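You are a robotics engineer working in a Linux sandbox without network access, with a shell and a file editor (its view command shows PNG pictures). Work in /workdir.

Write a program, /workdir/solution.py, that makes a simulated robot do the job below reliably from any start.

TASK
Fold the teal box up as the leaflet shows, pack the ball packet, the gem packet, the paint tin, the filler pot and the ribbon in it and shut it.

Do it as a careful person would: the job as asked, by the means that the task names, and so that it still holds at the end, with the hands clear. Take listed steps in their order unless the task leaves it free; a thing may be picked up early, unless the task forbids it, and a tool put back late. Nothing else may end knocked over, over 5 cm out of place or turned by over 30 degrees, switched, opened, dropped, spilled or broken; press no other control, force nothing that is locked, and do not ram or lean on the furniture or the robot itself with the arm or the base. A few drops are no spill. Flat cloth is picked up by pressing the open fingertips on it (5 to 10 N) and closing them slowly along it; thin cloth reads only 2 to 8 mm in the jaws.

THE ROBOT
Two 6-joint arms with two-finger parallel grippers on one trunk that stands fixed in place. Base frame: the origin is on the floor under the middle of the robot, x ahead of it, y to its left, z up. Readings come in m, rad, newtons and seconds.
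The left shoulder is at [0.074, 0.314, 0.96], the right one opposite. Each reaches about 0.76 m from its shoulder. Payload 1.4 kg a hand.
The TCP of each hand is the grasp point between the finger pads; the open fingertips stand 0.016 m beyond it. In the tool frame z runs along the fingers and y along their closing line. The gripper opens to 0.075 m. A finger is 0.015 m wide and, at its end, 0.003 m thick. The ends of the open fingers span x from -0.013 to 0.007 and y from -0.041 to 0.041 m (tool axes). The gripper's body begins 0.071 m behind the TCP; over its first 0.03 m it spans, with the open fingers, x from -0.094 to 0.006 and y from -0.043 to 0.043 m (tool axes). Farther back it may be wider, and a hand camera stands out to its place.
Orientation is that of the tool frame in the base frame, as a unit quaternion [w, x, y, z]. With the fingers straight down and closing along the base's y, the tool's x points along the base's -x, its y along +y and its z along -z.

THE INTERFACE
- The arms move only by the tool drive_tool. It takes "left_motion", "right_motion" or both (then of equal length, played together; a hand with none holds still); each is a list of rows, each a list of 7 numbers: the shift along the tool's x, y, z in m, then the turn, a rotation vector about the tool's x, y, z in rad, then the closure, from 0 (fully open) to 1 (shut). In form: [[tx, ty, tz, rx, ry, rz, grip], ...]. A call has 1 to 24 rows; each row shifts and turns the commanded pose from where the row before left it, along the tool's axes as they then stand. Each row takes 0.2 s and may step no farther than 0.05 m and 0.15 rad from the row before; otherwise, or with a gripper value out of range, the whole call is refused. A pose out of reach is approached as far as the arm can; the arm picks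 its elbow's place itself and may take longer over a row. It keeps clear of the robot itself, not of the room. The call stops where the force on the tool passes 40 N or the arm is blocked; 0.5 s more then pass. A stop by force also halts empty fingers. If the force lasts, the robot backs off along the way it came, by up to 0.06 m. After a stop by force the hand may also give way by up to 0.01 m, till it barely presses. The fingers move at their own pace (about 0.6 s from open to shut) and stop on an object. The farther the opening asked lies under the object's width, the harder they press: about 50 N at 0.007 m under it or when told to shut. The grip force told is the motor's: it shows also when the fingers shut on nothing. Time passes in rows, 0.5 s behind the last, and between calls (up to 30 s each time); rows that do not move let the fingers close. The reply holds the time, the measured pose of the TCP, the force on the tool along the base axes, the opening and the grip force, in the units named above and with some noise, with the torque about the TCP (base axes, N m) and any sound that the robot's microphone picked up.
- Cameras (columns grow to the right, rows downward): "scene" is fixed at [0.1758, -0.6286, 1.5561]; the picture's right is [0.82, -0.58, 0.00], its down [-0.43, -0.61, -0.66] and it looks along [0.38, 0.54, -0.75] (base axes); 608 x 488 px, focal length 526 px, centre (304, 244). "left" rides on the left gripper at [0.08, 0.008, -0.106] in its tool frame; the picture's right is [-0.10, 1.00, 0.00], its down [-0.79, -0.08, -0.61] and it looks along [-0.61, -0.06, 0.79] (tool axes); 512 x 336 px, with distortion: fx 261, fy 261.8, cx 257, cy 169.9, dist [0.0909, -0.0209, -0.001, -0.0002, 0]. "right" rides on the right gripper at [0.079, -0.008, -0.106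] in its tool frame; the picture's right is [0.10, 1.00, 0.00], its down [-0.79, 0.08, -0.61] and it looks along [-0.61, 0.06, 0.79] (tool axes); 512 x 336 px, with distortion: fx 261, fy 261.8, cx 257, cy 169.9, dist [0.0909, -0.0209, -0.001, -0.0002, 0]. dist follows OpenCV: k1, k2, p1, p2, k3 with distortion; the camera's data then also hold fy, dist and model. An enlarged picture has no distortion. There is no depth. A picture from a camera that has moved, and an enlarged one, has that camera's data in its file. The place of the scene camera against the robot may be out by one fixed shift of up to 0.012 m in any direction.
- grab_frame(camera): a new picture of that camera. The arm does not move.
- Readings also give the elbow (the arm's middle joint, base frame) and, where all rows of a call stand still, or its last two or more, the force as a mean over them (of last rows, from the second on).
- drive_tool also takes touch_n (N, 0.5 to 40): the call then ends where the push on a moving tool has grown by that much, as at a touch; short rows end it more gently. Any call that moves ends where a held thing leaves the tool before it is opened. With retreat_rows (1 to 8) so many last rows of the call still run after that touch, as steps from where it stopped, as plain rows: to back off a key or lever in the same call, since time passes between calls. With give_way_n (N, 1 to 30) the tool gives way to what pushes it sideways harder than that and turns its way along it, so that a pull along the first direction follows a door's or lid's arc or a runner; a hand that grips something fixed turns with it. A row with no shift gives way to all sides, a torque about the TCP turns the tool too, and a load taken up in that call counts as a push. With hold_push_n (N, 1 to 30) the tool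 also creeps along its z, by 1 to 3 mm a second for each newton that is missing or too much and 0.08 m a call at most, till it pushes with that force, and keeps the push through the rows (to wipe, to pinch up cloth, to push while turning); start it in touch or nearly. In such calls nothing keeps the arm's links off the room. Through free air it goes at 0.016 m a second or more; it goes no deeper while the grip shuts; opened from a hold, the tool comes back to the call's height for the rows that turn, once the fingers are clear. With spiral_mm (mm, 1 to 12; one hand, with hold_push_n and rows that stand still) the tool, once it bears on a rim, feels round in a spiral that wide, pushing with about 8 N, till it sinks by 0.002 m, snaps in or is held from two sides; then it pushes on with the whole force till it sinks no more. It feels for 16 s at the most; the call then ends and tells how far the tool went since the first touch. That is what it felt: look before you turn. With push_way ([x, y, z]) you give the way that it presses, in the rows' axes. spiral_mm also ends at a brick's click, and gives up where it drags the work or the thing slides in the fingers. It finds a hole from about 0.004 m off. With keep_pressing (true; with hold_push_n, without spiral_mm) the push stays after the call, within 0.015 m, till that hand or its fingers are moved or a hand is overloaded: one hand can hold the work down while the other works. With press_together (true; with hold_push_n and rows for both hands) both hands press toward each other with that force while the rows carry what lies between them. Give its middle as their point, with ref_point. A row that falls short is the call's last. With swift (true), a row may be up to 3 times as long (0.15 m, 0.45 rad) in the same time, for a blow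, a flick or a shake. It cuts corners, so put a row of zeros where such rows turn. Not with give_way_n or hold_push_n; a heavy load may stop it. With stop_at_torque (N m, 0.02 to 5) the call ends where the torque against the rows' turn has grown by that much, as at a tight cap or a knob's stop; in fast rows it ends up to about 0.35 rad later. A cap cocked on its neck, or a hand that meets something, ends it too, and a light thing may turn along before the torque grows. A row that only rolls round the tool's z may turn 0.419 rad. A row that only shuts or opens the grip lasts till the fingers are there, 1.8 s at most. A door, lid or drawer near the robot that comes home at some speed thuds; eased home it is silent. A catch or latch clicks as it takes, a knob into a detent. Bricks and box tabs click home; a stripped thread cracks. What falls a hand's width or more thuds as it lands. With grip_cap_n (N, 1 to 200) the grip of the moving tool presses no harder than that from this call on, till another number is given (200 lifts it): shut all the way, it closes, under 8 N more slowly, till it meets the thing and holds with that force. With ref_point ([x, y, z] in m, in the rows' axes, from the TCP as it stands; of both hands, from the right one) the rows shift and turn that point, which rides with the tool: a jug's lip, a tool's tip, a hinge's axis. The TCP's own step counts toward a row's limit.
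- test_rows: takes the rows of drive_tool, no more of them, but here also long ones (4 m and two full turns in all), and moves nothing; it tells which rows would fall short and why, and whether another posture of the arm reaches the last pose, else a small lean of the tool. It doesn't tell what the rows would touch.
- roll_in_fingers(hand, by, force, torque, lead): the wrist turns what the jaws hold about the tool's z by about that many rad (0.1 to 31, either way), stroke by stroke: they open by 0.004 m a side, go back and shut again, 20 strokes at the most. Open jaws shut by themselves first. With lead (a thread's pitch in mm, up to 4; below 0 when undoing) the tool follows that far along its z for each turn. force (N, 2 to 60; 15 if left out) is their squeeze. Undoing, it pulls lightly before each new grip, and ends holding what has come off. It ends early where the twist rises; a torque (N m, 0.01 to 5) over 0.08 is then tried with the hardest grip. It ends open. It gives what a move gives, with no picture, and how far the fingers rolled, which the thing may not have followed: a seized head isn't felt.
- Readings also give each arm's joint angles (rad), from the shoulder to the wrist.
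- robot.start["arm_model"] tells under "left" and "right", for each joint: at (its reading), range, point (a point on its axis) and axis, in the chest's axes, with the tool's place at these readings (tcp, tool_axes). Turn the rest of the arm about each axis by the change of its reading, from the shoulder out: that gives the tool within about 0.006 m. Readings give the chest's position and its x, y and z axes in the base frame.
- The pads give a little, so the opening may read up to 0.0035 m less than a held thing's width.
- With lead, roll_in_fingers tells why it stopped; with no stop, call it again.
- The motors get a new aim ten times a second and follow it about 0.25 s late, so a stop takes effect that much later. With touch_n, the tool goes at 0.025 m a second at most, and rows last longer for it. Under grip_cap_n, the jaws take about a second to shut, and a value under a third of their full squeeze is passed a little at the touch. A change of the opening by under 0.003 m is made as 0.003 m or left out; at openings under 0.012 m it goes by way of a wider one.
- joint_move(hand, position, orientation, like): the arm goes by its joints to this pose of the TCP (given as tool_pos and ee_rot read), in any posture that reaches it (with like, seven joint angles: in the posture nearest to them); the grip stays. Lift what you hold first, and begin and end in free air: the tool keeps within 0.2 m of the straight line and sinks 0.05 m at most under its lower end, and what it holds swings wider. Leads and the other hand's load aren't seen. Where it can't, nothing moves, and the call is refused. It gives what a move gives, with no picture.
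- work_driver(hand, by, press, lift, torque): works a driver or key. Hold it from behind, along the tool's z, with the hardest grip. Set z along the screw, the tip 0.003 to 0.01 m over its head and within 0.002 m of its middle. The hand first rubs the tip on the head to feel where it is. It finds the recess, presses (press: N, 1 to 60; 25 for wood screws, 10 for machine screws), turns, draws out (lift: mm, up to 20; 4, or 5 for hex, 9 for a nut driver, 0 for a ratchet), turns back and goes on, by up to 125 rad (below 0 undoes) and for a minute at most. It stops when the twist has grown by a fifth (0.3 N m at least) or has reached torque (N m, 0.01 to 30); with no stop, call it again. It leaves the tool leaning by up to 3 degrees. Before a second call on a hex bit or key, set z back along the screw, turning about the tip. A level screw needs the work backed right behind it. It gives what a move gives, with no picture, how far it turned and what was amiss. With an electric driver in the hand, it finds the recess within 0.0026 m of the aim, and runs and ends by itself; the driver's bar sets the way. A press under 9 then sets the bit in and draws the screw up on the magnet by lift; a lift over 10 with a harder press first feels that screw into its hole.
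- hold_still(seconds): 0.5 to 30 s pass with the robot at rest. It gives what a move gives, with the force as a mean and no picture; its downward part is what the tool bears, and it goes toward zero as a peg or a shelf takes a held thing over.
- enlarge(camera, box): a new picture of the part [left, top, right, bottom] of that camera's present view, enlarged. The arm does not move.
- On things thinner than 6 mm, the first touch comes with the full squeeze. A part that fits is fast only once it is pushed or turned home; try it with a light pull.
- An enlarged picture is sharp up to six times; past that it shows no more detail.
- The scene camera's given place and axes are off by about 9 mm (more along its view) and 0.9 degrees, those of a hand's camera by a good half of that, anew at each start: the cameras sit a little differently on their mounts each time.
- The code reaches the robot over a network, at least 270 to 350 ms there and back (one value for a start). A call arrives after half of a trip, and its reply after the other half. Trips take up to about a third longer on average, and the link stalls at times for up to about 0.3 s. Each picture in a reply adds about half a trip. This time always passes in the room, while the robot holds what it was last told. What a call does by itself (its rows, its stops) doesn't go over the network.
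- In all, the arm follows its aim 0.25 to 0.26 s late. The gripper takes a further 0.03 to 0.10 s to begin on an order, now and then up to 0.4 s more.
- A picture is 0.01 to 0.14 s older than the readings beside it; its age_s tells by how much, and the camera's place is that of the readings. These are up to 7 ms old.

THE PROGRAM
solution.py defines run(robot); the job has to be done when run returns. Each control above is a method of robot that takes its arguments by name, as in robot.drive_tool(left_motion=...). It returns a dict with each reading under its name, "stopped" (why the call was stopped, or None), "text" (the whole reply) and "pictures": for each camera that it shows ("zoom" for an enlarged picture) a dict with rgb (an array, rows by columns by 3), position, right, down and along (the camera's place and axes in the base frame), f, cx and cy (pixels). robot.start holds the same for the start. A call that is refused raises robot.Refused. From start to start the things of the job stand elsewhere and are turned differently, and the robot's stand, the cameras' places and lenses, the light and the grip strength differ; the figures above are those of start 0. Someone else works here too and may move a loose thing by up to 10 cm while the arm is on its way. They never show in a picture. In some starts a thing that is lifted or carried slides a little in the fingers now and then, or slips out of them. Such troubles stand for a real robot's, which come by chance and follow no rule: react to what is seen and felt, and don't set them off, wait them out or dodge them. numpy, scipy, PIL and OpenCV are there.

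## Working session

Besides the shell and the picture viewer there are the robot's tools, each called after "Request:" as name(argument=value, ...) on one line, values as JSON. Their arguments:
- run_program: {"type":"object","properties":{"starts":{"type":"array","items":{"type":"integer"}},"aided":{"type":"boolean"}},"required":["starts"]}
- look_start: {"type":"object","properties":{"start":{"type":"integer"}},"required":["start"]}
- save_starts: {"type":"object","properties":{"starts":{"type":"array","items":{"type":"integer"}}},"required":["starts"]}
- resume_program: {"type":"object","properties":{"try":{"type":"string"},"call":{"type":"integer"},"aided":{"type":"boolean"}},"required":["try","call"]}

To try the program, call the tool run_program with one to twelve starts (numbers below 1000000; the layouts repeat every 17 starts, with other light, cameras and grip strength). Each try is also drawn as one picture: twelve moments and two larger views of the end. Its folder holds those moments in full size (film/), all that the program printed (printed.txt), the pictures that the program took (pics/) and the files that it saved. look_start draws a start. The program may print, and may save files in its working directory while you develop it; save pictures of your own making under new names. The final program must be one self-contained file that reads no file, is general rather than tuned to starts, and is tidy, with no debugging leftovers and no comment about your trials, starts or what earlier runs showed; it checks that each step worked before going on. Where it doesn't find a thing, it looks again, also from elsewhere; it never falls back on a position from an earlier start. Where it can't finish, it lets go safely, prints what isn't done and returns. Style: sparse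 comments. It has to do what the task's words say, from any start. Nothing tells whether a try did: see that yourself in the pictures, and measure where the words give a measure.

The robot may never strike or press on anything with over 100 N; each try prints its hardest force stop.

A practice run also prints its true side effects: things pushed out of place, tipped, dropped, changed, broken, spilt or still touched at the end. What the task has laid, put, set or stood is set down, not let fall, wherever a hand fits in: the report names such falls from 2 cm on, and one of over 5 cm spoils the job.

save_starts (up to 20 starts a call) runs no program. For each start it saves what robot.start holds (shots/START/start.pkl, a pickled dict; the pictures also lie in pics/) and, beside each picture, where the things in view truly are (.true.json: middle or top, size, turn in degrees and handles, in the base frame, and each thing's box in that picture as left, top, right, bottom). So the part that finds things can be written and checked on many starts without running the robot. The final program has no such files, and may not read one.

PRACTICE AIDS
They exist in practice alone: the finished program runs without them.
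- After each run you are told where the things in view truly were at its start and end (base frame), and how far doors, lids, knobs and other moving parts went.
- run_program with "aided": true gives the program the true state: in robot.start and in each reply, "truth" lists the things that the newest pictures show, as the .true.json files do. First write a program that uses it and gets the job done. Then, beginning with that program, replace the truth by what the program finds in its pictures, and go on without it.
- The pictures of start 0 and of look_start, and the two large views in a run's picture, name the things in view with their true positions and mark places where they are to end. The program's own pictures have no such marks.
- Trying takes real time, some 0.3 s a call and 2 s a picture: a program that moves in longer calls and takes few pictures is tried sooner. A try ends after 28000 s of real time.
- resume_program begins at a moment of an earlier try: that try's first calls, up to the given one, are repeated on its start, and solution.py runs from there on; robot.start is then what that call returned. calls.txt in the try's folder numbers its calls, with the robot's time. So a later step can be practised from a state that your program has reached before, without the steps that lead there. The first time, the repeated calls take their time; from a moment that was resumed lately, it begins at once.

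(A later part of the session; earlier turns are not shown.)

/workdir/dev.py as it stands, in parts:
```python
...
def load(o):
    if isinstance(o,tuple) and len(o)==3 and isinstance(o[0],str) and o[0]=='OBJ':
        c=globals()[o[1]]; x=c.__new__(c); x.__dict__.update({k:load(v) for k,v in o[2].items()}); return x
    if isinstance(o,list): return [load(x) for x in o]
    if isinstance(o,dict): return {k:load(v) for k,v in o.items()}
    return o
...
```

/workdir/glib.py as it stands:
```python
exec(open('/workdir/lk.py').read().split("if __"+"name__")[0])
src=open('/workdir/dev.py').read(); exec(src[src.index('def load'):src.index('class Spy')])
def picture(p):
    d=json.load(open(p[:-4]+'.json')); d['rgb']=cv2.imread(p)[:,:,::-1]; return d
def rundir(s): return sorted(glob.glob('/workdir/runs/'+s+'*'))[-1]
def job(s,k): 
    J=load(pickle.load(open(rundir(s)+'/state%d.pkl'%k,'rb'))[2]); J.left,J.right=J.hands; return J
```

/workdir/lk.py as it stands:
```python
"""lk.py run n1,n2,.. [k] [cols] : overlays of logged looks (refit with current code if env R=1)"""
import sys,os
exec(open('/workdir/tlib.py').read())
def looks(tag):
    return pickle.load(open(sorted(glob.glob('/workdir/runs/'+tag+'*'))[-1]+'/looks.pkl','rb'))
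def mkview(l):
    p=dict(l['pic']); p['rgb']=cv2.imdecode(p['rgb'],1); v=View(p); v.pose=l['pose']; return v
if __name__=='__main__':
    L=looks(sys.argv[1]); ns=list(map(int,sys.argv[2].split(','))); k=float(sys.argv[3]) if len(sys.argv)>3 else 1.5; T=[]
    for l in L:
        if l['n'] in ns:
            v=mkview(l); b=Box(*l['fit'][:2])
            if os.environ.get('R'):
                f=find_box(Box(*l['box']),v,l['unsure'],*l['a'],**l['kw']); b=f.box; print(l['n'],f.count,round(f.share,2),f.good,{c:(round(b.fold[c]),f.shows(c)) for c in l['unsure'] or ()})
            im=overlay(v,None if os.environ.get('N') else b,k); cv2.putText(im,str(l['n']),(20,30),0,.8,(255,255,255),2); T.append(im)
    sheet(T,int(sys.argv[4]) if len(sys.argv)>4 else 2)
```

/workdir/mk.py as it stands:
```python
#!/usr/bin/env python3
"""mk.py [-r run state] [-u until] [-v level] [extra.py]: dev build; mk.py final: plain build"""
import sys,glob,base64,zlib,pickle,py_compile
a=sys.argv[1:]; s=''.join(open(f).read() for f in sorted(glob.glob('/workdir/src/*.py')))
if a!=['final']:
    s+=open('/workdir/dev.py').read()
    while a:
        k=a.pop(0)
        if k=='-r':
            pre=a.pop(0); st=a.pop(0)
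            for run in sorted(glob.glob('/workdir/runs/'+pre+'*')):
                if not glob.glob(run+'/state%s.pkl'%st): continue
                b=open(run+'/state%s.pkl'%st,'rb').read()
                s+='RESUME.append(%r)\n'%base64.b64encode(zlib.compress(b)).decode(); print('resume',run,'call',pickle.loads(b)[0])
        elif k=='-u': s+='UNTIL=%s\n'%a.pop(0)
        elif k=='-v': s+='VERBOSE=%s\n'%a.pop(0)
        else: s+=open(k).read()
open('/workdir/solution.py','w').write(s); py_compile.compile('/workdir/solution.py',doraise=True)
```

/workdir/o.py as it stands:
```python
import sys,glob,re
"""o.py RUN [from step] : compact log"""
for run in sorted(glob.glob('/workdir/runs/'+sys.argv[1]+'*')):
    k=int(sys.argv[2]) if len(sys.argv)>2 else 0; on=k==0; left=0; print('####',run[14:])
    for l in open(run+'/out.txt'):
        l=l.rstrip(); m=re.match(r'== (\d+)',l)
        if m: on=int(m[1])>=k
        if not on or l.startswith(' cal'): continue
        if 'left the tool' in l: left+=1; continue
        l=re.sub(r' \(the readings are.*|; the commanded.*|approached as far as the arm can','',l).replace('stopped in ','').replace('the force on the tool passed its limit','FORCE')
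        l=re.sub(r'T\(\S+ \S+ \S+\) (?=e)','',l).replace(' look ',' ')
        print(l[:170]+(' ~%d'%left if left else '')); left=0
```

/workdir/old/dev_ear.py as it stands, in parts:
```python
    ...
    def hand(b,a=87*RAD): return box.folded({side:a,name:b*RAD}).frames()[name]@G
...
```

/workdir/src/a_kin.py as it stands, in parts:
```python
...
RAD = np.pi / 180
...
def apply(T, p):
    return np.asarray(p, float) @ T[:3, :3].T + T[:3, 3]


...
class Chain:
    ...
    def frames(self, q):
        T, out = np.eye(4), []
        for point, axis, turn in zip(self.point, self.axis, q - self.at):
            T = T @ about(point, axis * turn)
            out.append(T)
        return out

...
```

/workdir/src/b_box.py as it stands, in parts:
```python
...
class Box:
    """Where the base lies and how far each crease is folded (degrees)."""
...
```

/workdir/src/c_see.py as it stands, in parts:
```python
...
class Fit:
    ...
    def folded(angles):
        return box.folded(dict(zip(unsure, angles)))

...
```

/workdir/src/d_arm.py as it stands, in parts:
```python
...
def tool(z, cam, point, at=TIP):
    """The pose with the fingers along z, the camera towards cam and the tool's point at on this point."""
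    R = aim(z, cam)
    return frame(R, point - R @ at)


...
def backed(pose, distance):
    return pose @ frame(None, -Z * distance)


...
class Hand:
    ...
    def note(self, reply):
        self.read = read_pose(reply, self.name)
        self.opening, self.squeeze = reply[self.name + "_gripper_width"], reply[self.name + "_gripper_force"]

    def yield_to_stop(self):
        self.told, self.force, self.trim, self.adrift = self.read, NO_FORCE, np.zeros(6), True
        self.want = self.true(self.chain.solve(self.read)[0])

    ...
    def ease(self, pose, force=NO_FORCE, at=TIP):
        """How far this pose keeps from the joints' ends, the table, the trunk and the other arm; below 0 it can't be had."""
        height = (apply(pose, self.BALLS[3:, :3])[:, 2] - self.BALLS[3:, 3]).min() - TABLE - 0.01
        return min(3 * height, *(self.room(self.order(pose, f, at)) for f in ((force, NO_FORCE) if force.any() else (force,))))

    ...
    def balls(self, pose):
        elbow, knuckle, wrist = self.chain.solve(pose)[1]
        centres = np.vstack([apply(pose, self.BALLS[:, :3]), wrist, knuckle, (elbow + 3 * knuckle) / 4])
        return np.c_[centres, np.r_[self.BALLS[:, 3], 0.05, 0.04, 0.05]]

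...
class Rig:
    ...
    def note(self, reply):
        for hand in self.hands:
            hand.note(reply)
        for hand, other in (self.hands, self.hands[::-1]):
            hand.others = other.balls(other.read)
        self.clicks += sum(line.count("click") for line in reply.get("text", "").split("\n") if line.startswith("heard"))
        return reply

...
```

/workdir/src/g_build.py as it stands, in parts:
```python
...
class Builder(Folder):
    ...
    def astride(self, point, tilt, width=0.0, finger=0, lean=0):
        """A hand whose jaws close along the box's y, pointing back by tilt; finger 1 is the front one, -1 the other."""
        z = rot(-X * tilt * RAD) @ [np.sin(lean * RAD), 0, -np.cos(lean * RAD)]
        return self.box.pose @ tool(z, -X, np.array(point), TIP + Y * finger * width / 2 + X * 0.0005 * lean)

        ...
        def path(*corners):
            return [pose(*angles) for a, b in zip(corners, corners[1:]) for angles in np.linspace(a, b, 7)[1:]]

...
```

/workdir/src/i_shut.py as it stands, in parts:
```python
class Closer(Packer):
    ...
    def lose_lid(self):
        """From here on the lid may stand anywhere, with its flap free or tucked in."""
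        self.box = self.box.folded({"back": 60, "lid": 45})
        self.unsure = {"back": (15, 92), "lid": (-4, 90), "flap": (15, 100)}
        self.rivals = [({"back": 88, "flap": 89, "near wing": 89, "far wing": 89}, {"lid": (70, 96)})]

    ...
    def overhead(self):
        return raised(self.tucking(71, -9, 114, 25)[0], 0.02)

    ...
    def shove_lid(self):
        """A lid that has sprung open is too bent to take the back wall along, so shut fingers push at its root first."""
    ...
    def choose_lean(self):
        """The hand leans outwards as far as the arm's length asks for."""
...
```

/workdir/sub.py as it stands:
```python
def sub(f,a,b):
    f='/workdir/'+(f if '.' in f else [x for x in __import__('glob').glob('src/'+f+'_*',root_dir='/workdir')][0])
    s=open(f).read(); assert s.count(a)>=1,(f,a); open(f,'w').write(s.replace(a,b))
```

```bash
cd /workdir && python3 - <<'EOF'
from sub import sub
sub('i','''            return self.astride(apply(panel, [0, -0.1397 - lever, -0.004]), -35, width, -1, self.lean)
''','''            tilt = np.interp(back + lid, (60, 100), (55, 35))
            return self.astride(apply(panel, [0, -0.1397 - lever, -0.004]), -tilt, width, -1, self.lean)
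''')
EOF
cat > /tmp/x2.py <<'EOF'
def HOOK(J):
    J.note(J.robot.start)
    for h in J.hands: h.yield_to_stop()
    J.lose_lid()
_run=run
def run(robot):
    RESUME[:]=[RESUME[0 if robot.start['t']>1800 else 1]]
    _run(robot)
EOF
./mk.py -r 084_start80 10 -r 080_start62 10 /tmp/x2.py; sed -n '818,823p' runs/080_start62/calls.txt; cat /tmp/e2.py | head -30
```

```text
resume /workdir/runs/084_start80 call 806
resume /workdir/runs/080_start62 call 698
818 1677.6 s drive_tool
819 1679.6 s drive_tool
820 1685.3 s drive_tool
821 1689.4 s drive_tool
822 1689.7 s grab_frame
823 1706.4 s drive_tool
exec(open('/tmp/e.py').read().split("if __"+"name__")[0])
def say(*a): pass
class D2(Dry):
    def view(s,h): return None
    def peek(s): return None
    def look(s,h):
        if 'lid' in s.unsure and len(s.unsure)==1: s.box=s.box.folded({'lid':90}); s.unsure={}
        if 'lid' in s.unsure: s.box=s.box.folded({'back':25,'flap':63}); s.unsure={}
        return Dry.look(s,h)
    def spot_item(s,item,view,near,span):
        if item.pose is None: t=s.tr[item.name]; item.pose=frame(rot(Z*t['yaw']*RAD),[*(np.array(t['centre'][:2])+[.002,0]),BOARD])
        if s.margin(item.pose[None,:3,3])>0 and item.name not in s.seats: item.pose=s.last; s.seats[item.name]=inv(s.box.pose)@item.pose
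        return True
    def holding(s,a): return True
    def plan_pick(s,item):
        s.tag=item.name[:3]; r=Job.plan_pick(s,item); s.pk=r[0]; return r
    def plan_place(s,item,hold,across):
        t0=time.time(); p=Job.plan_place(s,item,hold,across); T=p@hold; s.last=frame(rot(Z*np.arctan2(T[1,0],T[0,0])),[*T[:2,3],TABLE+CARD])
        d=lambda p:'%d/%d'%(np.arctan2(p[1,0],p[0,0])/RAD%360,np.arccos(-p[2,2])/RAD+.5)
        s.out[item.name]='%s %s>%s %s w%d c%.0f'%(item.name[:3],d(s.pk),d(p),(apply(inv(s.box.pose),T[:3,3])[:2]*1e3).round().astype(int),across*1e3,1e3*s.clearance(item,apply(p,hand_hull(across+.008)))); s.dt=time.time()-t0
        return p

D2.approach=lambda s,item,pose,width:(s.move(s.left,backed(pose,.036),width),True)[1]
def dry2(k,b,lim=.03):
    j=D2(r); j.log={}; j.out={}; j.tr=shot_truth(k); j.clicks=2; j.box=Box(lying(*b,0),Builder.TRAY|{'near back ear':88,'far back ear':88,'back':5}); j.tray_spot=lambda s=0:(*b,0); j.ground=R(); j.ground.edge=.2; j.ground.spot=lambda *a:(.35,b[1]+.04,0); j.tag='park'; j.park(j.left); j.park(j.right)
    def grip(hand,w,cap=200): Job.grip(j,hand,w,cap); hand.opening=max(hand.opening,.008) if hand is j.left else hand.opening
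    j.grip=grip
    for n,f in j.steps()[8:]:
        j.tag=n
        try: f()
```

```bash
cd /workdir && cat > /tmp/ln2.py <<'EOF'
exec(open('/workdir/glib.py').read())
def say(*a): pass
for r in sorted(glob.glob('runs/084_*')+glob.glob('runs/080_start62')):
    tag=os.path.basename(r)
    try: J=job(tag,10)
    except: continue
    n0=pickle.load(open(r+'/state10.pkl','rb'))[0]
    L=[l for l in looks(tag) if l['n']>n0 and l['cam']=='right' and not l['unsure'] and l['fit'][4]]
    J.box=Box(*L[0]['fit'][:2]).folded({'back':49,'lid':52}); h=J.right; h.others=J.left.balls(tool(-Z,-X,np.array([.29,.48,.96]))); J.choose_lean(); E=[]
    J.go=lambda hand,p,*a,**k: E.append(hand.ease(p))
    J.move=lambda hand,p,*a,**k: E.append(min(hand.ease(T) for T in (p if isinstance(p,list) else [p])))
    J.shove_lid(); print(tag,J.lean,np.round(E,2).tolist(),round(h.ease(J.overhead()),2))
EOF
python3 /tmp/ln2.py
```

```text
080_start62 0 [0.29, 0.25, 0.28, 0.28, 0.32] 0.37
084_start70 0 [0.38, 0.24, 0.27, 0.34, 0.4] 0.19
084_start71 0 [0.24, 0.21, 0.21, 0.22, 0.27] 0.29
084_start72 0 [0.35, 0.24, 0.28, 0.34, 0.37] 0.09
084_start74 8 [0.34, 0.25, 0.28, 0.35, 0.38] 0.25
084_start77 8 [0.28, 0.24, 0.28, 0.3, 0.33] 0.2
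084_start79 0 [0.29, 0.25, 0.27, 0.28, 0.32] 0.37
084_start80 14 [0.35, 0.24, 0.28, 0.35, 0.41] 0.19
084_start82 0 [0.29, 0.24, 0.26, 0.26, 0.29] 0.3
084_start83 0 [0.39, 0.24, 0.27, 0.34, 0.42] 0.05
084_start84 0 [0.39, 0.24, 0.28, 0.34, 0.4] 0.06
084_start85 14 [0.35, 0.24, 0.28, 0.35, 0.39] 0.23
```

Request:
resume_program(try="084_start80", call=882, aided=true)

```text
start 80: the program ran to its end; ended at 2384 s after 182 calls; force stops 0; side effects: none; picture: runs/085_start80/film.png
truly, at the start (base frame, m): teal box middle [0.503, -0.131, 0.741], turned 169.0 degrees; ball packet middle [0.491, 0.269, 0.758], turned 65.0 degrees; teal box inside top [0.503, -0.133, 0.743], turned 169.0 degrees; gem packet middle [0.58, 0.272, 0.757], turned 65.0 degrees; paint tin middle [0.623, 0.165, 0.758], turned 65.0 degrees; filler pot middle [0.656, 0.237, 0.758], turned 65.0 degrees; ribbon middle [0.547, 0.199, 0.757], turned 65.0 degrees; teal box right side middle [0.397, -0.111, 0.741], turned to -0.0 degrees (shut 90.0, open 0.0); teal box right front ear middle [0.417, -0.001, 0.741], turned to -0.0 degrees (shut 90.0, open 0.0); teal box right back ear middle [0.376, -0.222, 0.741], turned to 0.0 degrees (shut 90.0, open 0.0); teal box front wall middle [0.524, -0.02, 0.741], turned to -0.0 degrees (shut 90.0, open 0.0); teal box back wall middle [0.482, -0.243, 0.741], turned to -0.0 degrees (shut 90.0, open 0.0); teal box wall top middle [0.529, 0.01, 0.741], turned to -0.0 degrees (shut 90.0, open 0.0); teal box right lid wing middle [0.366, -0.334, 0.741], turned to 0.0 degrees (shut 90.0, open 0.0); teal box inner wall middle [0.535, 0.039, 0.741], turned to -0.0 degrees (shut 90.0, open 0.0); teal box lid middle [0.463, -0.349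, 0.741], turned to 0.0 degrees (shut 90.0, open 0.0)
truly, at the end (base frame, m): teal box middle [0.414, -0.183, 0.741], turned 177.0 degrees; ball packet middle [0.45, -0.151, 0.753], turned -5.0 degrees; teal box inside top [0.414, -0.184, 0.743], turned 177.0 degrees; gem packet middle [0.364, -0.178, 0.752], turned -3.0 degrees; paint tin middle [0.385, -0.127, 0.753], turned -15.0 degrees; filler pot middle [0.387, -0.232, 0.753], turned -28.0 degrees; ribbon middle [0.436, -0.211, 0.752], turned 77.0 degrees; teal box right lid wing middle [0.332, -0.26, 0.86], turned to 88.5 degrees (shut 90.0, open 0.0); teal box lid middle [0.408, -0.285, 0.861], turned to 53.6 degrees (shut 90.0, open 0.0); teal box lid flap middle [0.41, -0.251, 0.957], turned to 29.5 degrees (shut 90.0, open 0.0); teal box right back ear middle [0.357, -0.264, 0.768], turned to 88.4 degrees (shut 90.0, open 0.0); teal box left lid wing middle [0.486, -0.268, 0.86], turned to 89.5 degrees (shut 90.0, open 0.0); teal box back wall middle [0.408, -0.286, 0.762], turned to 49.7 degrees (shut 90.0, open 0.0); teal box left back ear middle [0.462, -0.27, 0.768], turned to 88.1 degrees (shut 90.0, open 0.0); teal box right side middle [0.332, -0.178, 0.768], turned to 90.0 degrees (shut 90.0, open 0.0); teal box left side middle [0.496, -0.187, 0.768], turned to 89.1 degrees (shut 90.0, open 0.0)
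truly, parts that move: teal box right side turns from 90 (shut) to 0 (open) degrees: -0 at the start, -0 to 129.2 on the way, 90 at the end; teal box right front ear turns from 90 (shut) to 0 (open) degrees: -0 at the start, -1.5 to 129.9 on the way, 89.6 at the end; teal box right back ear turns from 90 (shut) to 0 (open) degrees: 0 at the start, -0.4 to 149.3 on the way, 88.4 at the end; teal box front wall turns from 90 (shut) to 0 (open) degrees: -0 at the start, -4.5 to 90.5 on the way, 89.5 at the end; teal box back wall turns from 90 (shut) to 0 (open) degrees: -0 at the start, -0.5 to 88.7 on the way, 49.7 at the end; teal box wall top turns from 90 (shut) to 0 (open) degrees: -0 at the start, -0.1 to 97.1 on the way, 81.7 at the end; teal box right lid wing turns from 90 (shut) to 0 (open) degrees: 0 at the start, 0 to 152.7 on the way, 88.5 at the end; teal box inner wall turns from 90 (shut) to 0 (open) degrees: -0 at the start, -0 to 99.9 on the way, 97.5 at the end
```

```bash
cd /workdir; python3 o.py 085_start80 | cut -c1-170 | head -70
```

```text
#### 085_start80
== 10 shutting the lid #806 t=1867
 #809 r n207 0.78 e(1 -8 -0.4 z0.0) back 52/? lid 50/53 flap 29/29
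 #809 r n76 0.40 BAD e(143 -73 -0.1 z-0.0) lid 69/53 flap 89/29
  #821 steady [-42.   77.9  51.6] T(0.406 -0.072 0) top 81 inner 98 nbe 88 nw 89
 #824 r n247 0.75 e(3 -8 -0.9 z-1.2) back 50/? lid 52/? flap 32/29
 #824 r n125 0.68 e(2 -9 -0.7 z-0.2) lid 91/? flap 89/29
  #830 root T(0.406 -0.072 0) top 81 inner 98 back 84 lid 60 nbe 89 fbe 89
  #832 slid T(0.406 -0.072 0) top 81 inner 98 lid 68 flap 29 nw 89 fw 90
  #833 lag 0.0039 T(0.406 -0.072 0) top 81 inner 98 lid 67 flap 29 nw 89
  #837 tuck (66, 0, 66, 34) T(0.406 -0.073 0) top 81 inner 98 lid 69 flap 27 nw 89
  #840 tuck (67, -4, 83, 28) T(0.409 -0.122 -3) top 81 inner 98 lid 75 flap 28 nw 89 fw 90
  #843 tuck (69, -7, 100, 25) T(0.409 -0.122 -3) top 81 inner 98 lid 76 flap 37 nw 89 fw 90
  #846 tuck (71, -9, 114, 25) T(0.409 -0.122 -3) top 81 inner 98 lid 78 flap 37 nw 89 fw 90
  #849 tuck (74, -10, 117, 24) T(0.409 -0.122 -3) top 81 inner 98 lid 80 flap 37 nw 89 fw 90
  #852 tuck (78, -10, 117, 24) T(0.409 -0.122 -3) top 81 inner 98 lid 82 flap 37 nw 89 fw 90
  #855 tuck (82, -10, 116, 20) T(0.409 -0.122 -3) top 81 inner 98 lid 85 flap 37 nw 89 fw 90
  #855 lag -0.0002 T(0.409 -0.122 -3) top 81 inner 98 lid 85 flap 37 nw 89 fw 90
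  #858 tuck (84, -10, 113, 18) T(0.409 -0.122 -3) top 81 inner 98 lid 85 flap 37 nw 89 fw 90
  #861 lag 0.0018 T(0.409 -0.122 -3) top 81 inner 98 lid 87 flap 36 nw 89
  #863 lag 0.003 T(0.409 -0.122 -3) top 81 inner 98 lid 87 flap 26 nw 89
  #865 lag 0.0078 T(0.409 -0.122 -3) top 81 inner 98 lid 88 flap 16 nw 89
  #867 lag 0.0099 T(0.409 -0.122 -3) top 81 inner 98 lid 88 flap 10 nw 89
 #876 r n276 0.84 e(1 -9 -0.5 z0.5) back 45/? lid 58/52 flap 27/29 near 87/90
 #876 r n75 0.41 BAD e(141 -76 -0.0 z-0.0) lid 72/52 flap 89/29
Trouble with shutting the lid: the lid doesn't stay shut
  #889 steady [-42.2  77.6  49.7] T(0.409 -0.126 -2) top 82 inner 98 nbe 88 nw 89
 #892 r n247 0.80 e(2 -8 -1.4 z-0.8) back 48/? lid 53/? flap 32/29
 #892 r n125 0.68 e(1 -9 -1.1 z-0.3) lid 92/? flap 89/29
  #898 root T(0.409 -0.126 -2) top 82 inner 98 back 84 lid 59 nbe 89 fbe 89
  #900 slid T(0.409 -0.126 -2) top 82 inner 98 lid 67 flap 29 nw 89 fw 90
  #901 lag -0.0007 T(0.409 -0.126 -2) top 82 inner 98 lid 68 flap 29 nw 89
  #905 tuck (66, 0, 66, 34) T(0.408 -0.126 -2) top 82 inner 98 lid 69 flap 26 nw 89
  #908 tuck (67, -4, 83, 28) T(0.414 -0.173 -4) top 82 inner 98 lid 75 flap 27 nw 88 fw 90
  #911 tuck (69, -7, 100, 25) T(0.414 -0.181 -4) top 82 inner 98 lid 76 flap 28 nw 88 fw 90
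  #914 tuck (71, -9, 114, 25) T(0.414 -0.181 -4) top 82 inner 98 lid 78 flap 28 nw 88 fw 90
  #916 tuck (74, -10, 117, 24) T(0.414 -0.181 -4) top 82 inner 98 lid 80 flap 28 nw 88 fw 90
  #919 tuck (78, -10, 117, 24) T(0.414 -0.181 -4) top 82 inner 98 lid 83 flap 28 nw 88 fw 90
  #922 tuck (82, -10, 116, 20) T(0.414 -0.181 -4) top 82 inner 98 lid 85 flap 28 nw 88 fw 90
  #922 lag -0.0001 T(0.414 -0.181 -4) top 82 inner 98 lid 85 flap 28 nw 88 fw 90
  #924 tuck (84, -10, 113, 18) T(0.414 -0.181 -4) top 82 inner 98 lid 85 flap 28 nw 88 fw 90
  #927 lag -0.0002 T(0.414 -0.181 -4) top 82 inner 98 lid 87 flap 28 nw 88
  #929 lag 0.0014 T(0.414 -0.181 -4) top 82 inner 98 lid 88 flap 28 nw 88
  #931 lag 0.0057 T(0.414 -0.181 -4) top 82 inner 98 lid 90 flap 10 nw 88
  #933 lag 0.0088 T(0.414 -0.181 -4) top 82 inner 98 lid 90 flap 10 nw 88
 #942 r n261 0.78 e(-0 -8 -0.6 z0.3) back 45/? lid 59/54 flap 28/30 near 87/90 fw 86/90
 #942 r n129 0.70 e(-1 -8 -0.5 z-0.5) lid 92/54 flap 89/30
Trouble with shutting the lid: the lid doesn't stay shut
  #955 steady [-42.8  79.5  49.4] T(0.414 -0.183 -3) top 82 inner 98 nbe 88 nw 88
 #958 r n151 0.67 UNSHOWN e(-0 -7 -1.1 z-0.9) back 51/? lid 49/? flap 54/30
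 #958 r n126 0.70 e(-1 -8 -1.1 z-0.3) lid 92/? flap 89/30
 #959 s n152 0.95 UNSHOWN e(-3 -4 -0.6 z-0.7) back 50/? lid 58/? flap 57/30 far 93/89
 #961 r n162 0.66 UNSHOWN e(-1 -6 -1.0 z-0.4) back 52/? lid 48/? flap 54/30
 #961 r n135 0.69 e(-1 -7 -0.9 z-0.5) lid 92/? flap 89/30 far 93/89
 #962 s n182 0.97 UNSHOWN e(-3 -2 -0.7 z-2.6) back 50/? lid 56/? flap 31/30 far 93/89
Trouble with shutting the lid: the box can't be made out
 #971 r n163 0.67 UNSHOWN e(-1 -7 -0.9 z-0.1) back 52/50 lid 48/54 flap 49/30
 #971 r n134 0.69 e(-1 -7 -0.9 z-0.7) back 88/50 lid 92/54 flap 89/30
 #972 s n185 0.98 UNSHOWN e(-3 -3 -0.6 z-1.6) back 49/50 lid 56/54 flap 29/30
 #974 r n165 0.67 UNSHOWN e(-1 -8 -1.1 z-0.1) back 52/50 lid 48/54 flap 50/30
 #974 r n134 0.69 e(-1 -8 -1.1 z-0.5) back 88/50 lid 92/54 flap 89/30
 #975 s n184 0.98 UNSHOWN e(-3 -3 -0.6 z-1.3) back 50/50 lid 56/54 flap 28/30
Trouble with shutting the lid: the box can't be made out
 #981 r n165 0.67 UNSHOWN e(-1 -7 -1.0 z0.1) back 52/50 lid 48/54 flap 51/30
 #981 r n135 0.69 e(-2 -7 -0.9 z-0.7) back 88/50 lid 92/54 flap 89/30
 #982 s n184 0.98 UNSHOWN e(-3 -3 -0.6 z-1.6) back 50/50 lid 56/54 flap 33/30
 #984 r n166 0.67 UNSHOWN e(-1 -8 -1.0 z0.2) back 52/50 lid 47/54 flap 52/30
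 #984 r n137 0.70 e(-1 -7 -0.9 z-0.8) back 88/50 lid 92/54 flap 89/30
 #985 s n185 0.98 UNSHOWN e(-3 -3 -0.6 z-1.8) back 49/50 lid 56/54 flap 28/30
Trouble with shutting the lid: the box can't be made out
```

```bash
cd /workdir && cat > /tmp/ln3.py <<'EOF'
exec(open('/workdir/glib.py').read())
def say(*a): pass
for r in sorted(glob.glob('runs/084_*')):
    tag=os.path.basename(r)
    try: J=job(tag,10)
    except: continue
    h=J.right; h.others=J.left.balls(J.astride([-0.045,.085,.042],58,.013,1)); out=''
    for goal in ((30,45,105),(49,53,105),(15,45,105)):
      out+=' |'
      for lean in (15,30,45):
        def pose(angles):
            grip = tool([np.sin(lean * RAD), np.cos(lean * RAD), 0], -X, np.array([0.025, -0.325, 0]))
            return J.box.folded(dict(zip(J.LID, angles))).frames["flap"] @ grip
        out+=' %5.2f/%5.2f'%(min(h.ease(T) for T in (backed(pose((49,53,29)),.06),pose((49,53,29)),backed(pose((49,53,62)),.06))),h.ease(pose(goal)))
    print(tag[9:],out)
EOF
python3 /tmp/ln3.py
```

```text
70  | -1.03/-0.93 -0.96/-0.72 -0.36/-0.02 | -1.03/-1.82 -0.96/-1.64 -0.36/-1.70 | -1.03/-0.14 -0.96/ 0.20 -0.36/ 0.20
71  | -0.92/-0.73 -0.58/-0.59 -0.27/-0.17 | -0.92/-1.46 -0.58/-1.44 -0.27/-1.58 | -0.92/ 0.12 -0.58/ 0.17 -0.27/ 0.12
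72  | -1.09/-1.01 -1.03/-0.79 -0.47/-1.28 | -1.09/-1.86 -1.03/-1.71 -0.47/-1.74 | -1.09/-0.23 -1.03/ 0.22 -0.47/ 0.20
74  | -1.02/-1.20 -0.97/-0.82 -0.65/-0.64 | -1.02/-1.75 -0.97/-1.88 -0.65/-1.69 | -1.02/-0.33 -0.97/ 0.15 -0.65/ 0.13
77  | -1.09/-1.15 -1.04/-0.86 -0.69/-0.69 | -1.09/-1.82 -1.04/-1.95 -0.69/-1.73 | -1.09/-0.38 -1.04/ 0.09 -0.69/ 0.19
79  | -0.88/-0.69 -0.49/-0.53 -0.12/-0.13 | -0.88/-1.46 -0.49/-1.45 -0.12/-1.59 | -0.88/ 0.25 -0.49/ 0.20 -0.12/ 0.18
80  | -1.08/-1.32 -1.01/-1.05 -0.69/-0.01 | -1.08/-1.90 -1.01/-2.08 -0.69/-2.00 | -1.08/-0.48 -1.01/ 0.22 -0.69/ 0.20
82  | -1.11/-0.79 -0.71/-0.64 -0.36/-0.34 | -1.11/-1.58 -0.71/-1.49 -0.36/-1.57 | -1.11/-0.05 -0.71/ 0.18 -0.36/ 0.14
83  | -1.04/-1.27 -0.98/-0.86 -0.54/-0.70 | -1.04/-1.82 -0.98/-1.98 -0.54/-1.80 | -1.04/-0.32 -0.98/ 0.20 -0.54/ 0.16
84  | -1.03/-1.04 -0.97/-0.78 -0.46/-0.09 | -1.03/-1.81 -0.97/-1.74 -0.46/-1.74 | -1.03/-0.23 -0.97/ 0.22 -0.46/ 0.19
85  | -1.07/-1.32 -1.00/-1.01 -0.65/ 0.02 | -1.07/-1.89 -1.00/-2.07 -0.65/-1.97 | -1.07/-0.45 -1.00/ 0.24 -0.65/ 0.23
```

```bash
cd /workdir && ./mk.py && rm -rf old/src_084b && cp -r src old/src_086
```

```text
(no output)
```

Request:
run_program(starts=[102,103,105,107,109,110,111,112,114,115,116,117], aided=true)

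```text
start 102: the program ran to its end; ended at 1756 s after 811 calls; force stops 0; side effects: none; picture: runs/086_start102/film.png
truly, at the start (base frame, m): teal box middle [0.507, -0.121, 0.741], turned 179.0 degrees; ball packet middle [0.526, 0.318, 0.758], turned 34.0 degrees; teal box inside top [0.507, -0.123, 0.743], turned 179.0 degrees; gem packet middle [0.605, 0.275, 0.757], turned 34.0 degrees; paint tin middle [0.586, 0.161, 0.758], turned 34.0 degrees; filler pot middle [0.652, 0.206, 0.758], turned 34.0 degrees; ribbon middle [0.539, 0.23, 0.757], turned 34.0 degrees; teal box right side middle [0.399, -0.119, 0.741], turned to -0.0 degrees (shut 90.0, open 0.0); teal box right front ear middle [0.401, -0.007, 0.741], turned to -0.0 degrees (shut 90.0, open 0.0); teal box right back ear middle [0.397, -0.232, 0.741], turned to 0.0 degrees (shut 90.0, open 0.0); teal box front wall middle [0.509, -0.008, 0.741], turned to -0.0 degrees (shut 90.0, open 0.0); teal box wall top middle [0.509, 0.022, 0.741], turned to -0.0 degrees (shut 90.0, open 0.0); teal box inner wall middle [0.51, 0.051, 0.741], turned to -0.0 degrees (shut 90.0, open 0.0); teal box back wall middle [0.505, -0.234, 0.741], turned to -0.0 degrees (shut 90.0, open 0.0); teal box right lid wing middle [0.406, -0.344, 0.741], turned to 0.0 degrees (shut 90.0, open 0.0); teal box left side middle [0.615, -0.123, 0.741], turned to -0.0 degrees (shut 90.0, open 0.0)
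truly, at the end (base frame, m): teal box middle [0.419, -0.022, 0.741], turned -178.0 degrees; ball packet middle [0.457, 0.008, 0.753], turned 2.0 degrees; teal box inside top [0.419, -0.024, 0.743], turned -178.0 degrees; gem packet middle [0.378, -0.026, 0.752], turned 1.0 degrees; paint tin middle [0.389, 0.014, 0.753], turned -40.0 degrees; filler pot middle [0.399, -0.078, 0.753], turned -38.0 degrees; ribbon middle [0.453, -0.053, 0.752], turned 49.0 degrees; supplies board middle [0.565, 0.262, 0.758], turned 34.0 degrees; teal box right back ear middle [0.37, -0.107, 0.768], turned to 89.5 degrees (shut 90.0, open 0.0); teal box back wall middle [0.422, -0.11, 0.768], turned to 87.7 degrees (shut 90.0, open 0.0)
truly, parts that move: teal box right side turns from 90 (shut) to 0 (open) degrees: -0 at the start, -0 to 138.3 on the way, 90.3 at the end; teal box right front ear turns from 90 (shut) to 0 (open) degrees: -0 at the start, -7.6 to 130.6 on the way, 89.6 at the end; teal box right back ear turns from 90 (shut) to 0 (open) degrees: 0 at the start, -7.6 to 148.6 on the way, 89.5 at the end; teal box front wall turns from 90 (shut) to 0 (open) degrees: -0 at the start, -2.7 to 90.5 on the way, 89.5 at the end; teal box wall top turns from 90 (shut) to 0 (open) degrees: -0 at the start, -0.1 to 97.3 on the way, 80.4 at the end; teal box inner wall turns from 90 (shut) to 0 (open) degrees: -0 at the start, -0 to 107.1 on the way, 98.7 at the end; teal box back wall turns from 90 (shut) to 0 (open) degrees: -0 at the start, -0.9 to 88.4 on the way, 87.7 at the end; teal box right lid wing turns from 90 (shut) to 0 (open) degrees: 0 at the start, 0 to 156.5 on the way, 91.6 at the end

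start 103: the program ran to its end; ended at 1853 s after 840 calls; force stops 0; side effects: none; picture: runs/086_start103/film.png
truly, at the start (base frame, m): teal box middle [0.382, -0.198, 0.741], turned 170.0 degrees; ball packet middle [0.508, 0.204, 0.758], turned -39.0 degrees; teal box inside top [0.382, -0.2, 0.743], turned 170.0 degrees; gem packet middle [0.49, 0.117, 0.757], turned -39.0 degrees; paint tin middle [0.375, 0.102, 0.758], turned -39.0 degrees; filler pot middle [0.438, 0.052, 0.758], turned -39.0 degrees; ribbon middle [0.427, 0.167, 0.757], turned -39.0 degrees; supplies board middle [0.466, 0.151, 0.758], turned -39.0 degrees; teal box right side middle [0.276, -0.18, 0.741], turned to -0.0 degrees (shut 90.0, open 0.0); teal box right front ear middle [0.295, -0.069, 0.741], turned to -0.0 degrees (shut 90.0, open 0.0); teal box inner wall middle [0.411, -0.028, 0.741], turned to -0.0 degrees (shut 90.0, open 0.0); teal box front wall middle [0.401, -0.086, 0.741], turned to -0.0 degrees (shut 90.0, open 0.0); teal box wall top middle [0.406, -0.057, 0.741], turned to -0.0 degrees (shut 90.0, open 0.0); teal box right back ear middle [0.257, -0.291, 0.741], turned to 0.0 degrees (shut 90.0, open 0.0); teal box back wall middle [0.363, -0.31, 0.741], turned to -0.0 degrees (shut 90.0, open 0.0); teal box left side middle [0.489, -0.216, 0.741], turned to -0.0 degrees (shut 90.0, open 0.0)
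truly, at the end (base frame, m): teal box middle [0.373, -0.156, 0.741], turned -179.0 degrees; ball packet middle [0.41, -0.127, 0.753], turned 1.0 degrees; teal box inside top [0.373, -0.158, 0.743], turned -179.0 degrees; gem packet middle [0.338, -0.162, 0.752], turned -15.0 degrees; paint tin middle [0.343, -0.113, 0.753], turned -98.0 degrees; filler pot middle [0.346, -0.211, 0.753], turned -98.0 degrees; ribbon middle [0.401, -0.182, 0.752], turned -98.0 degrees; teal box right back ear middle [0.322, -0.24, 0.768], turned to 89.5 degrees (shut 90.0, open 0.0); teal box back wall middle [0.374, -0.244, 0.768], turned to 87.7 degrees (shut 90.0, open 0.0); teal box left back ear middle [0.426, -0.239, 0.768], turned to 89.5 degrees (shut 90.0, open 0.0); teal box right lid wing middle [0.296, -0.162, 0.771], turned to 90.0 degrees (shut 90.0, open 0.0); teal box lid middle [0.373, -0.163, 0.791], turned to 94.4 degrees (shut 90.0, open 0.0); teal box right side middle [0.291, -0.157, 0.768], turned to 90.0 degrees (shut 90.0, open 0.0); teal box left lid wing middle [0.45, -0.16, 0.771], turned to 90.3 degrees (shut 90.0, open 0.0); teal box left side middle [0.454, -0.156, 0.768], turned to 89.7 degrees (shut 90.0, open 0.0); supplies board middle [0.466, 0.151, 0.758], turned -39.0 degrees
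truly, parts that move: teal box right side turns from 90 (shut) to 0 (open) degrees: -0 at the start, -0 to 128.5 on the way, 90 at the end; teal box right front ear turns from 90 (shut) to 0 (open) degrees: -0 at the start, -0.7 to 131.2 on the way, 89.6 at the end; teal box inner wall turns from 90 (shut) to 0 (open) degrees: -0 at the start, -0 to 100.1 on the way, 97.2 at the end; teal box front wall turns from 90 (shut) to 0 (open) degrees: -0 at the start, -3.4 to 90.5 on the way, 89.5 at the end; teal box wall top turns from 90 (shut) to 0 (open) degrees: -0 at the start, -0.1 to 98 on the way, 81.9 at the end; teal box right back ear turns from 90 (shut) to 0 (open) degrees: 0 at the start, 0 to 148.5 on the way, 89.5 at the end; teal box back wall turns from 90 (shut) to 0 (open) degrees: -0 at the start, -0.4 to 87.7 on the way, 87.7 at the end; teal box left side turns from 90 (shut) to 0 (open) degrees: -0 at the start, -0 to 146.2 on the way, 89.7 at the end

start 105: the program ran to its end; ended at 1736 s after 840 calls; force stops 0; side effects: none; picture: runs/086_start105/film.png
truly, at the start (base frame, m): teal box middle [0.424, -0.391, 0.741], turned 161.0 degrees; ball packet middle [0.439, 0.04, 0.758], turned 152.0 degrees; teal box inside top [0.424, -0.393, 0.743], turned 161.0 degrees; gem packet middle [0.441, 0.13, 0.757], turned 152.0 degrees; paint tin middle [0.551, 0.165, 0.758], turned 152.0 degrees; filler pot middle [0.48, 0.203, 0.758], turned 152.0 degrees; ribbon middle [0.512, 0.092, 0.757], turned 152.0 degrees; teal box right front ear middle [0.359, -0.25, 0.741], turned to -0.0 degrees (shut 90.0, open 0.0); teal box front wall middle [0.461, -0.284, 0.741], turned to -0.0 degrees (shut 90.0, open 0.0);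 teal box right side middle [0.322, -0.356, 0.741], turned to -0.0 degrees (shut 90.0, open 0.0); teal box wall top middle [0.471, -0.256, 0.741], turned to -0.0 degrees (shut 90.0, open 0.0); teal box inner wall middle [0.48, -0.228, 0.741], turned to -0.0 degrees (shut 90.0, open 0.0); teal box left front ear middle [0.563, -0.32, 0.741], turned to -0.0 degrees (shut 90.0, open 0.0); teal box right back ear middle [0.285, -0.462, 0.741], turned to 0.0 degrees (shut 90.0, open 0.0); teal box left side middle [0.526, -0.426, 0.741], turned to -0.0 degrees (shut 90.0, open 0.0); teal box back wall middle [0.387, -0.498, 0.741], turned to -0.0 degrees (shut 90.0, open 0.0)
truly, at the end (base frame, m): teal box middle [0.368, -0.197, 0.741], turned 179.0 degrees; ball packet middle [0.405, -0.17, 0.753], turned 179.0 degrees; teal box inside top [0.368, -0.199, 0.743], turned 179.0 degrees; gem packet middle [0.327, -0.201, 0.752], turned 178.0 degrees; paint tin middle [0.342, -0.151, 0.753], turned 76.0 degrees; filler pot middle [0.348, -0.249, 0.753], turned 76.0 degrees; ribbon middle [0.393, -0.215, 0.752], turned 76.0 degrees; teal box right back ear middle [0.314, -0.28, 0.768], turned to 89.4 degrees (shut 90.0, open 0.0); teal box back wall middle [0.366, -0.285, 0.768], turned to 87.6 degrees (shut 90.0, open 0.0); teal box left back ear middle [0.419, -0.282, 0.768], turned to 89.4 degrees (shut 90.0, open 0.0); teal box lid middle [0.368, -0.205, 0.795], turned to 92.0 degrees (shut 90.0, open 0.0); teal box right lid wing middle [0.291, -0.199, 0.774], turned to 90.3 degrees (shut 90.0, open 0.0); teal box right side middle [0.287, -0.195, 0.768], turned to 89.4 degrees (shut 90.0, open 0.0); teal box left lid wing middle [0.445, -0.203, 0.774], turned to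 90.0 degrees (shut 90.0, open 0.0); teal box left side middle [0.45, -0.199, 0.768], turned to 89.4 degrees (shut 90.0, open 0.0); teal box wall top middle [0.37, -0.114, 0.795], turned to 82.2 degrees (shut 90.0, open 0.0)
truly, parts that move: teal box right front ear turns from 90 (shut) to 0 (open) degrees: -0 at the start, -1.6 to 130.1 on the way, 89.6 at the end; teal box front wall turns from 90 (shut) to 0 (open) degrees: -0 at the start, -2.9 to 90.9 on the way, 89.5 at the end; teal box right side turns from 90 (shut) to 0 (open) degrees: -0 at the start, -0 to 128.1 on the way, 89.4 at the end; teal box wall top turns from 90 (shut) to 0 (open) degrees: -0 at the start, -0.1 to 90.3 on the way, 82.2 at the end; teal box inner wall turns from 90 (shut) to 0 (open) degrees: -0 at the start, -0 to 108.3 on the way, 96.9 at the end; teal box left front ear turns from 90 (shut) to 0 (open) degrees: -0 at the start, -24.2 to 131.2 on the way, 89.6 at the end; teal box right back ear turns from 90 (shut) to 0 (open) degrees: 0 at the start, 0 to 148.5 on the way, 89.4 at the end; teal box left side turns from 90 (shut) to 0 (open) degrees: -0 at the start, -0 to 146.6 on the way, 89.4 at the end

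start 107: the program ran to its end; ended at 1832 s after 864 calls; force stops 0; side effects: none; picture: runs/086_start107/film.png
truly, at the start (base frame, m): teal box middle [0.358, -0.183, 0.741], turned 176.0 degrees; ball packet middle [0.39, 0.312, 0.758], turned 5.0 degrees; teal box inside top [0.358, -0.185, 0.743], turned 176.0 degrees; gem packet middle [0.437, 0.236, 0.757], turned 5.0 degrees; paint tin middle [0.365, 0.146, 0.758], turned 5.0 degrees; filler pot middle [0.444, 0.153, 0.758], turned 5.0 degrees; ribbon middle [0.357, 0.229, 0.757], turned 5.0 degrees; teal box right front ear middle [0.258, -0.064, 0.741], turned to -0.0 degrees (shut 90.0, open 0.0); teal box wall top middle [0.367, -0.04, 0.741], turned to -0.0 degrees (shut 90.0, open 0.0); teal box front wall middle [0.365, -0.07, 0.741], turned to -0.0 degrees (shut 90.0, open 0.0); teal box inner wall middle [0.369, -0.011, 0.741], turned to -0.0 degrees (shut 90.0, open 0.0); teal box right side middle [0.25, -0.176, 0.741], turned to -0.0 degrees (shut 90.0, open 0.0); teal box left front ear middle [0.473, -0.077, 0.741], turned to -0.0 degrees (shut 90.0, open 0.0); teal box right back ear middle [0.243, -0.288, 0.741], turned to 0.0 degrees (shut 90.0, open 0.0); teal box left side middle [0.466, -0.19, 0.741], turned to -0.0 degrees (shut 90.0, open 0.0); teal box back wall middle [0.351, -0.296, 0.741], turned to -0.0 degrees (shut 90.0, open 0.0)
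truly, at the end (base frame, m): teal box middle [0.374, -0.05, 0.741], turned -178.0 degrees; ball packet middle [0.409, -0.02, 0.753], turned 1.0 degrees; teal box inside top [0.374, -0.052, 0.743], turned -178.0 degrees; gem packet middle [0.333, -0.054, 0.752], turned 1.0 degrees; paint tin middle [0.342, -0.014, 0.753], turned -53.0 degrees; filler pot middle [0.351, -0.104, 0.753], turned -68.0 degrees; ribbon middle [0.404, -0.079, 0.752], turned 22.0 degrees; supplies board middle [0.396, 0.244, 0.758], turned 5.0 degrees; teal box right back ear middle [0.324, -0.135, 0.768], turned to 89.5 degrees (shut 90.0, open 0.0); teal box back wall middle [0.376, -0.138, 0.768], turned to 87.7 degrees (shut 90.0, open 0.0); teal box left back ear middle [0.429, -0.132, 0.768], turned to 89.5 degrees (shut 90.0, open 0.0)
truly, parts that move: teal box right front ear turns from 90 (shut) to 0 (open) degrees: -0 at the start, -1.6 to 129.9 on the way, 89.6 at the end; teal box wall top turns from 90 (shut) to 0 (open) degrees: -0 at the start, -0.1 to 97 on the way, 81.2 at the end; teal box front wall turns from 90 (shut) to 0 (open) degrees: -0 at the start, -3.8 to 90.5 on the way, 89.5 at the end; teal box inner wall turns from 90 (shut) to 0 (open) degrees: -0 at the start, -0 to 106.5 on the way, 98 at the end; teal box right side turns from 90 (shut) to 0 (open) degrees: -0 at the start, -0 to 124.3 on the way, 89.5 at the end; teal box left front ear turns from 90 (shut) to 0 (open) degrees: -0 at the start, -24.3 to 131.8 on the way, 89.6 at the end; teal box right back ear turns from 90 (shut) to 0 (open) degrees: 0 at the start, 0 to 148.3 on the way, 89.5 at the end; teal box left side turns from 90 (shut) to 0 (open) degrees: -0 at the start, -0 to 146.7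 on the way, 88.8 at the end

start 109: the program ran to its end; ended at 1803 s after 835 calls; force stops 0; side effects: none; picture: runs/086_start109/film.png
truly, at the start (base frame, m): teal box middle [0.4, -0.177, 0.741], turned 173.0 degrees; ball packet middle [0.422, 0.274, 0.758], turned 70.0 degrees; teal box inside top [0.4, -0.179, 0.743], turned 173.0 degrees; gem packet middle [0.511, 0.283, 0.757], turned 70.0 degrees; paint tin middle [0.561, 0.179, 0.758], turned 70.0 degrees; filler pot middle [0.589, 0.254, 0.758], turned 70.0 degrees; ribbon middle [0.483, 0.208, 0.757], turned 70.0 degrees; teal box right front ear middle [0.306, -0.053, 0.741], turned to -0.0 degrees (shut 90.0, open 0.0); teal box right side middle [0.292, -0.165, 0.741], turned to -0.0 degrees (shut 90.0, open 0.0); teal box front wall middle [0.413, -0.065, 0.741], turned to -0.0 degrees (shut 90.0, open 0.0); teal box wall top middle [0.417, -0.035, 0.741], turned to -0.0 degrees (shut 90.0, open 0.0); teal box inner wall middle [0.42, -0.006, 0.741], turned to -0.0 degrees (shut 90.0, open 0.0); teal box right back ear middle [0.279, -0.276, 0.741], turned to 0.0 degrees (shut 90.0, open 0.0); teal box left front ear middle [0.52, -0.078, 0.741], turned to -0.0 degrees (shut 90.0, open 0.0); teal box back wall middle [0.386, -0.29, 0.741], turned to -0.0 degrees (shut 90.0, open 0.0); teal box left side middle [0.507, -0.19, 0.741], turned to -0.0 degrees (shut 90.0, open 0.0)
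truly, at the end (base frame, m): teal box middle [0.379, -0.027, 0.741], turned -179.0 degrees; ball packet middle [0.414, 0.001, 0.753], turned 1.0 degrees; teal box inside top [0.379, -0.028, 0.743], turned -179.0 degrees; gem packet middle [0.336, -0.031, 0.752], turned 1.0 degrees; paint tin middle [0.348, 0.015, 0.753], turned -5.0 degrees; filler pot middle [0.357, -0.081, 0.753], turned -20.0 degrees; ribbon middle [0.401, -0.053, 0.752], turned -35.0 degrees; supplies board middle [0.486, 0.25, 0.758], turned 70.0 degrees; teal box right back ear middle [0.328, -0.111, 0.768], turned to 89.5 degrees (shut 90.0, open 0.0); teal box back wall middle [0.381, -0.114, 0.768], turned to 87.6 degrees (shut 90.0, open 0.0); teal box left back ear middle [0.433, -0.109, 0.768], turned to 89.4 degrees (shut 90.0, open 0.0)
truly, parts that move: teal box right front ear turns from 90 (shut) to 0 (open) degrees: -0 at the start, -0.6 to 130.3 on the way, 89.6 at the end; teal box right side turns from 90 (shut) to 0 (open) degrees: -0 at the start, -0 to 126.1 on the way, 89.4 at the end; teal box front wall turns from 90 (shut) to 0 (open) degrees: -0 at the start, -3.5 to 90.5 on the way, 89.5 at the end; teal box wall top turns from 90 (shut) to 0 (open) degrees: -0 at the start, -0.1 to 96.7 on the way, 81.6 at the end; teal box inner wall turns from 90 (shut) to 0 (open) degrees: -0 at the start, -0 to 100.6 on the way, 97.6 at the end; teal box right back ear turns from 90 (shut) to 0 (open) degrees: 0 at the start, 0 to 148.1 on the way, 89.5 at the end; teal box left front ear turns from 90 (shut) to 0 (open) degrees: -0 at the start, -18.5 to 131.1 on the way, 89.6 at the end; teal box back wall turns from 90 (shut) to 0 (open) degrees: -0 at the start, -0.9 to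 88 on the way, 87.6 at the end

start 110: the program ran to its end; ended at 1890 s after 898 calls; force stops 0; side effects: none; picture: runs/086_start110/film.png
truly, at the start (base frame, m): teal box middle [0.463, -0.165, 0.741], turned -168.0 degrees; ball packet middle [0.442, 0.184, 0.758], turned 77.0 degrees; teal box inside top [0.463, -0.167, 0.743], turned -168.0 degrees; gem packet middle [0.528, 0.206, 0.757], turned 77.0 degrees; paint tin middle [0.592, 0.109, 0.758], turned 77.0 degrees; filler pot middle [0.609, 0.187, 0.758], turned 77.0 degrees; ribbon middle [0.511, 0.128, 0.757], turned 77.0 degrees; teal box right front ear middle [0.334, -0.078, 0.741], turned to -0.0 degrees (shut 90.0, open 0.0); teal box right side middle [0.357, -0.188, 0.741], turned to -0.0 degrees (shut 90.0, open 0.0); teal box front wall middle [0.439, -0.055, 0.741], turned to -0.0 degrees (shut 90.0, open 0.0); teal box wall top middle [0.433, -0.025, 0.741], turned to -0.0 degrees (shut 90.0, open 0.0); teal box inner wall middle [0.427, 0.003, 0.741], turned to -0.0 degrees (shut 90.0, open 0.0); supplies board middle [0.508, 0.169, 0.758], turned 77.0 degrees; teal box right back ear middle [0.38, -0.298, 0.741], turned to 0.0 degrees (shut 90.0, open 0.0); teal box back wall middle [0.486, -0.276, 0.741], turned to -0.0 degrees (shut 90.0, open 0.0); teal box left front ear middle [0.545, -0.033, 0.741], turned to -0.0 degrees (shut 90.0, open 0.0)
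truly, at the end (base frame, m): teal box middle [0.393, -0.067, 0.741], turned 179.0 degrees; ball packet middle [0.431, -0.041, 0.753], turned 178.0 degrees; teal box inside top [0.393, -0.069, 0.743], turned 179.0 degrees; gem packet middle [0.354, -0.069, 0.752], turned -1.0 degrees; paint tin middle [0.365, -0.027, 0.753], turned 3.0 degrees; filler pot middle [0.37, -0.12, 0.753], turned 6.0 degrees; ribbon middle [0.42, -0.093, 0.752], turned -13.0 degrees; teal box right back ear middle [0.34, -0.15, 0.768], turned to 89.5 degrees (shut 90.0, open 0.0); teal box back wall middle [0.393, -0.155, 0.768], turned to 87.7 degrees (shut 90.0, open 0.0); teal box left back ear middle [0.445, -0.151, 0.768], turned to 89.6 degrees (shut 90.0, open 0.0); supplies board middle [0.508, 0.169, 0.758], turned 77.0 degrees
truly, parts that move: teal box right front ear turns from 90 (shut) to 0 (open) degrees: -0 at the start, -10.9 to 131.2 on the way, 89.6 at the end; teal box right side turns from 90 (shut) to 0 (open) degrees: -0 at the start, -0 to 139.9 on the way, 90.2 at the end; teal box front wall turns from 90 (shut) to 0 (open) degrees: -0 at the start, -2.6 to 90.5 on the way, 89.5 at the end; teal box wall top turns from 90 (shut) to 0 (open) degrees: -0 at the start, -0.1 to 97 on the way, 80.6 at the end; teal box inner wall turns from 90 (shut) to 0 (open) degrees: -0 at the start, -0 to 107.9 on the way, 98.6 at the end; teal box right back ear turns from 90 (shut) to 0 (open) degrees: 0 at the start, -10.9 to 148.6 on the way, 89.5 at the end; teal box back wall turns from 90 (shut) to 0 (open) degrees: -0 at the start, -0.8 to 88.2 on the way, 87.7 at the end; teal box left front ear turns from 90 (shut) to 0 (open) degrees: -0 at the start, -20.9 to 131.3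 on the way, 89.6 at the end

start 111: the program ran to its end; ended at 1973 s after 959 calls; force stops 0; side effects: none; picture: runs/086_start111/film.png
truly, at the start (base frame, m): teal box middle [0.48, -0.189, 0.741], turned 168.0 degrees; ball packet middle [0.686, 0.229, 0.758], turned -77.0 degrees; teal box inside top [0.48, -0.191, 0.743], turned 168.0 degrees; gem packet middle [0.617, 0.171, 0.757], turned -77.0 degrees; paint tin middle [0.518, 0.23, 0.758], turned -77.0 degrees; filler pot middle [0.537, 0.152, 0.758], turned -77.0 degrees; ribbon middle [0.599, 0.249, 0.757], turned -77.0 degrees; teal box right side middle [0.374, -0.167, 0.741], turned to -0.0 degrees (shut 90.0, open 0.0); teal box right front ear middle [0.397, -0.057, 0.741], turned to -0.0 degrees (shut 90.0, open 0.0); teal box right back ear middle [0.351, -0.278, 0.741], turned to 0.0 degrees (shut 90.0, open 0.0); teal box front wall middle [0.503, -0.078, 0.741], turned to -0.0 degrees (shut 90.0, open 0.0); teal box wall top middle [0.509, -0.049, 0.741], turned to -0.0 degrees (shut 90.0, open 0.0); teal box inner wall middle [0.515, -0.02, 0.741], turned to -0.0 degrees (shut 90.0, open 0.0); teal box back wall middle [0.457, -0.3, 0.741], turned to -0.0 degrees (shut 90.0, open 0.0); teal box right lid wing middle [0.339, -0.39, 0.741], turned to 0.0 degrees (shut 90.0, open 0.0); teal box left side middle [0.586, -0.211, 0.741], turned to -0.0 degrees (shut 90.0, open 0.0)
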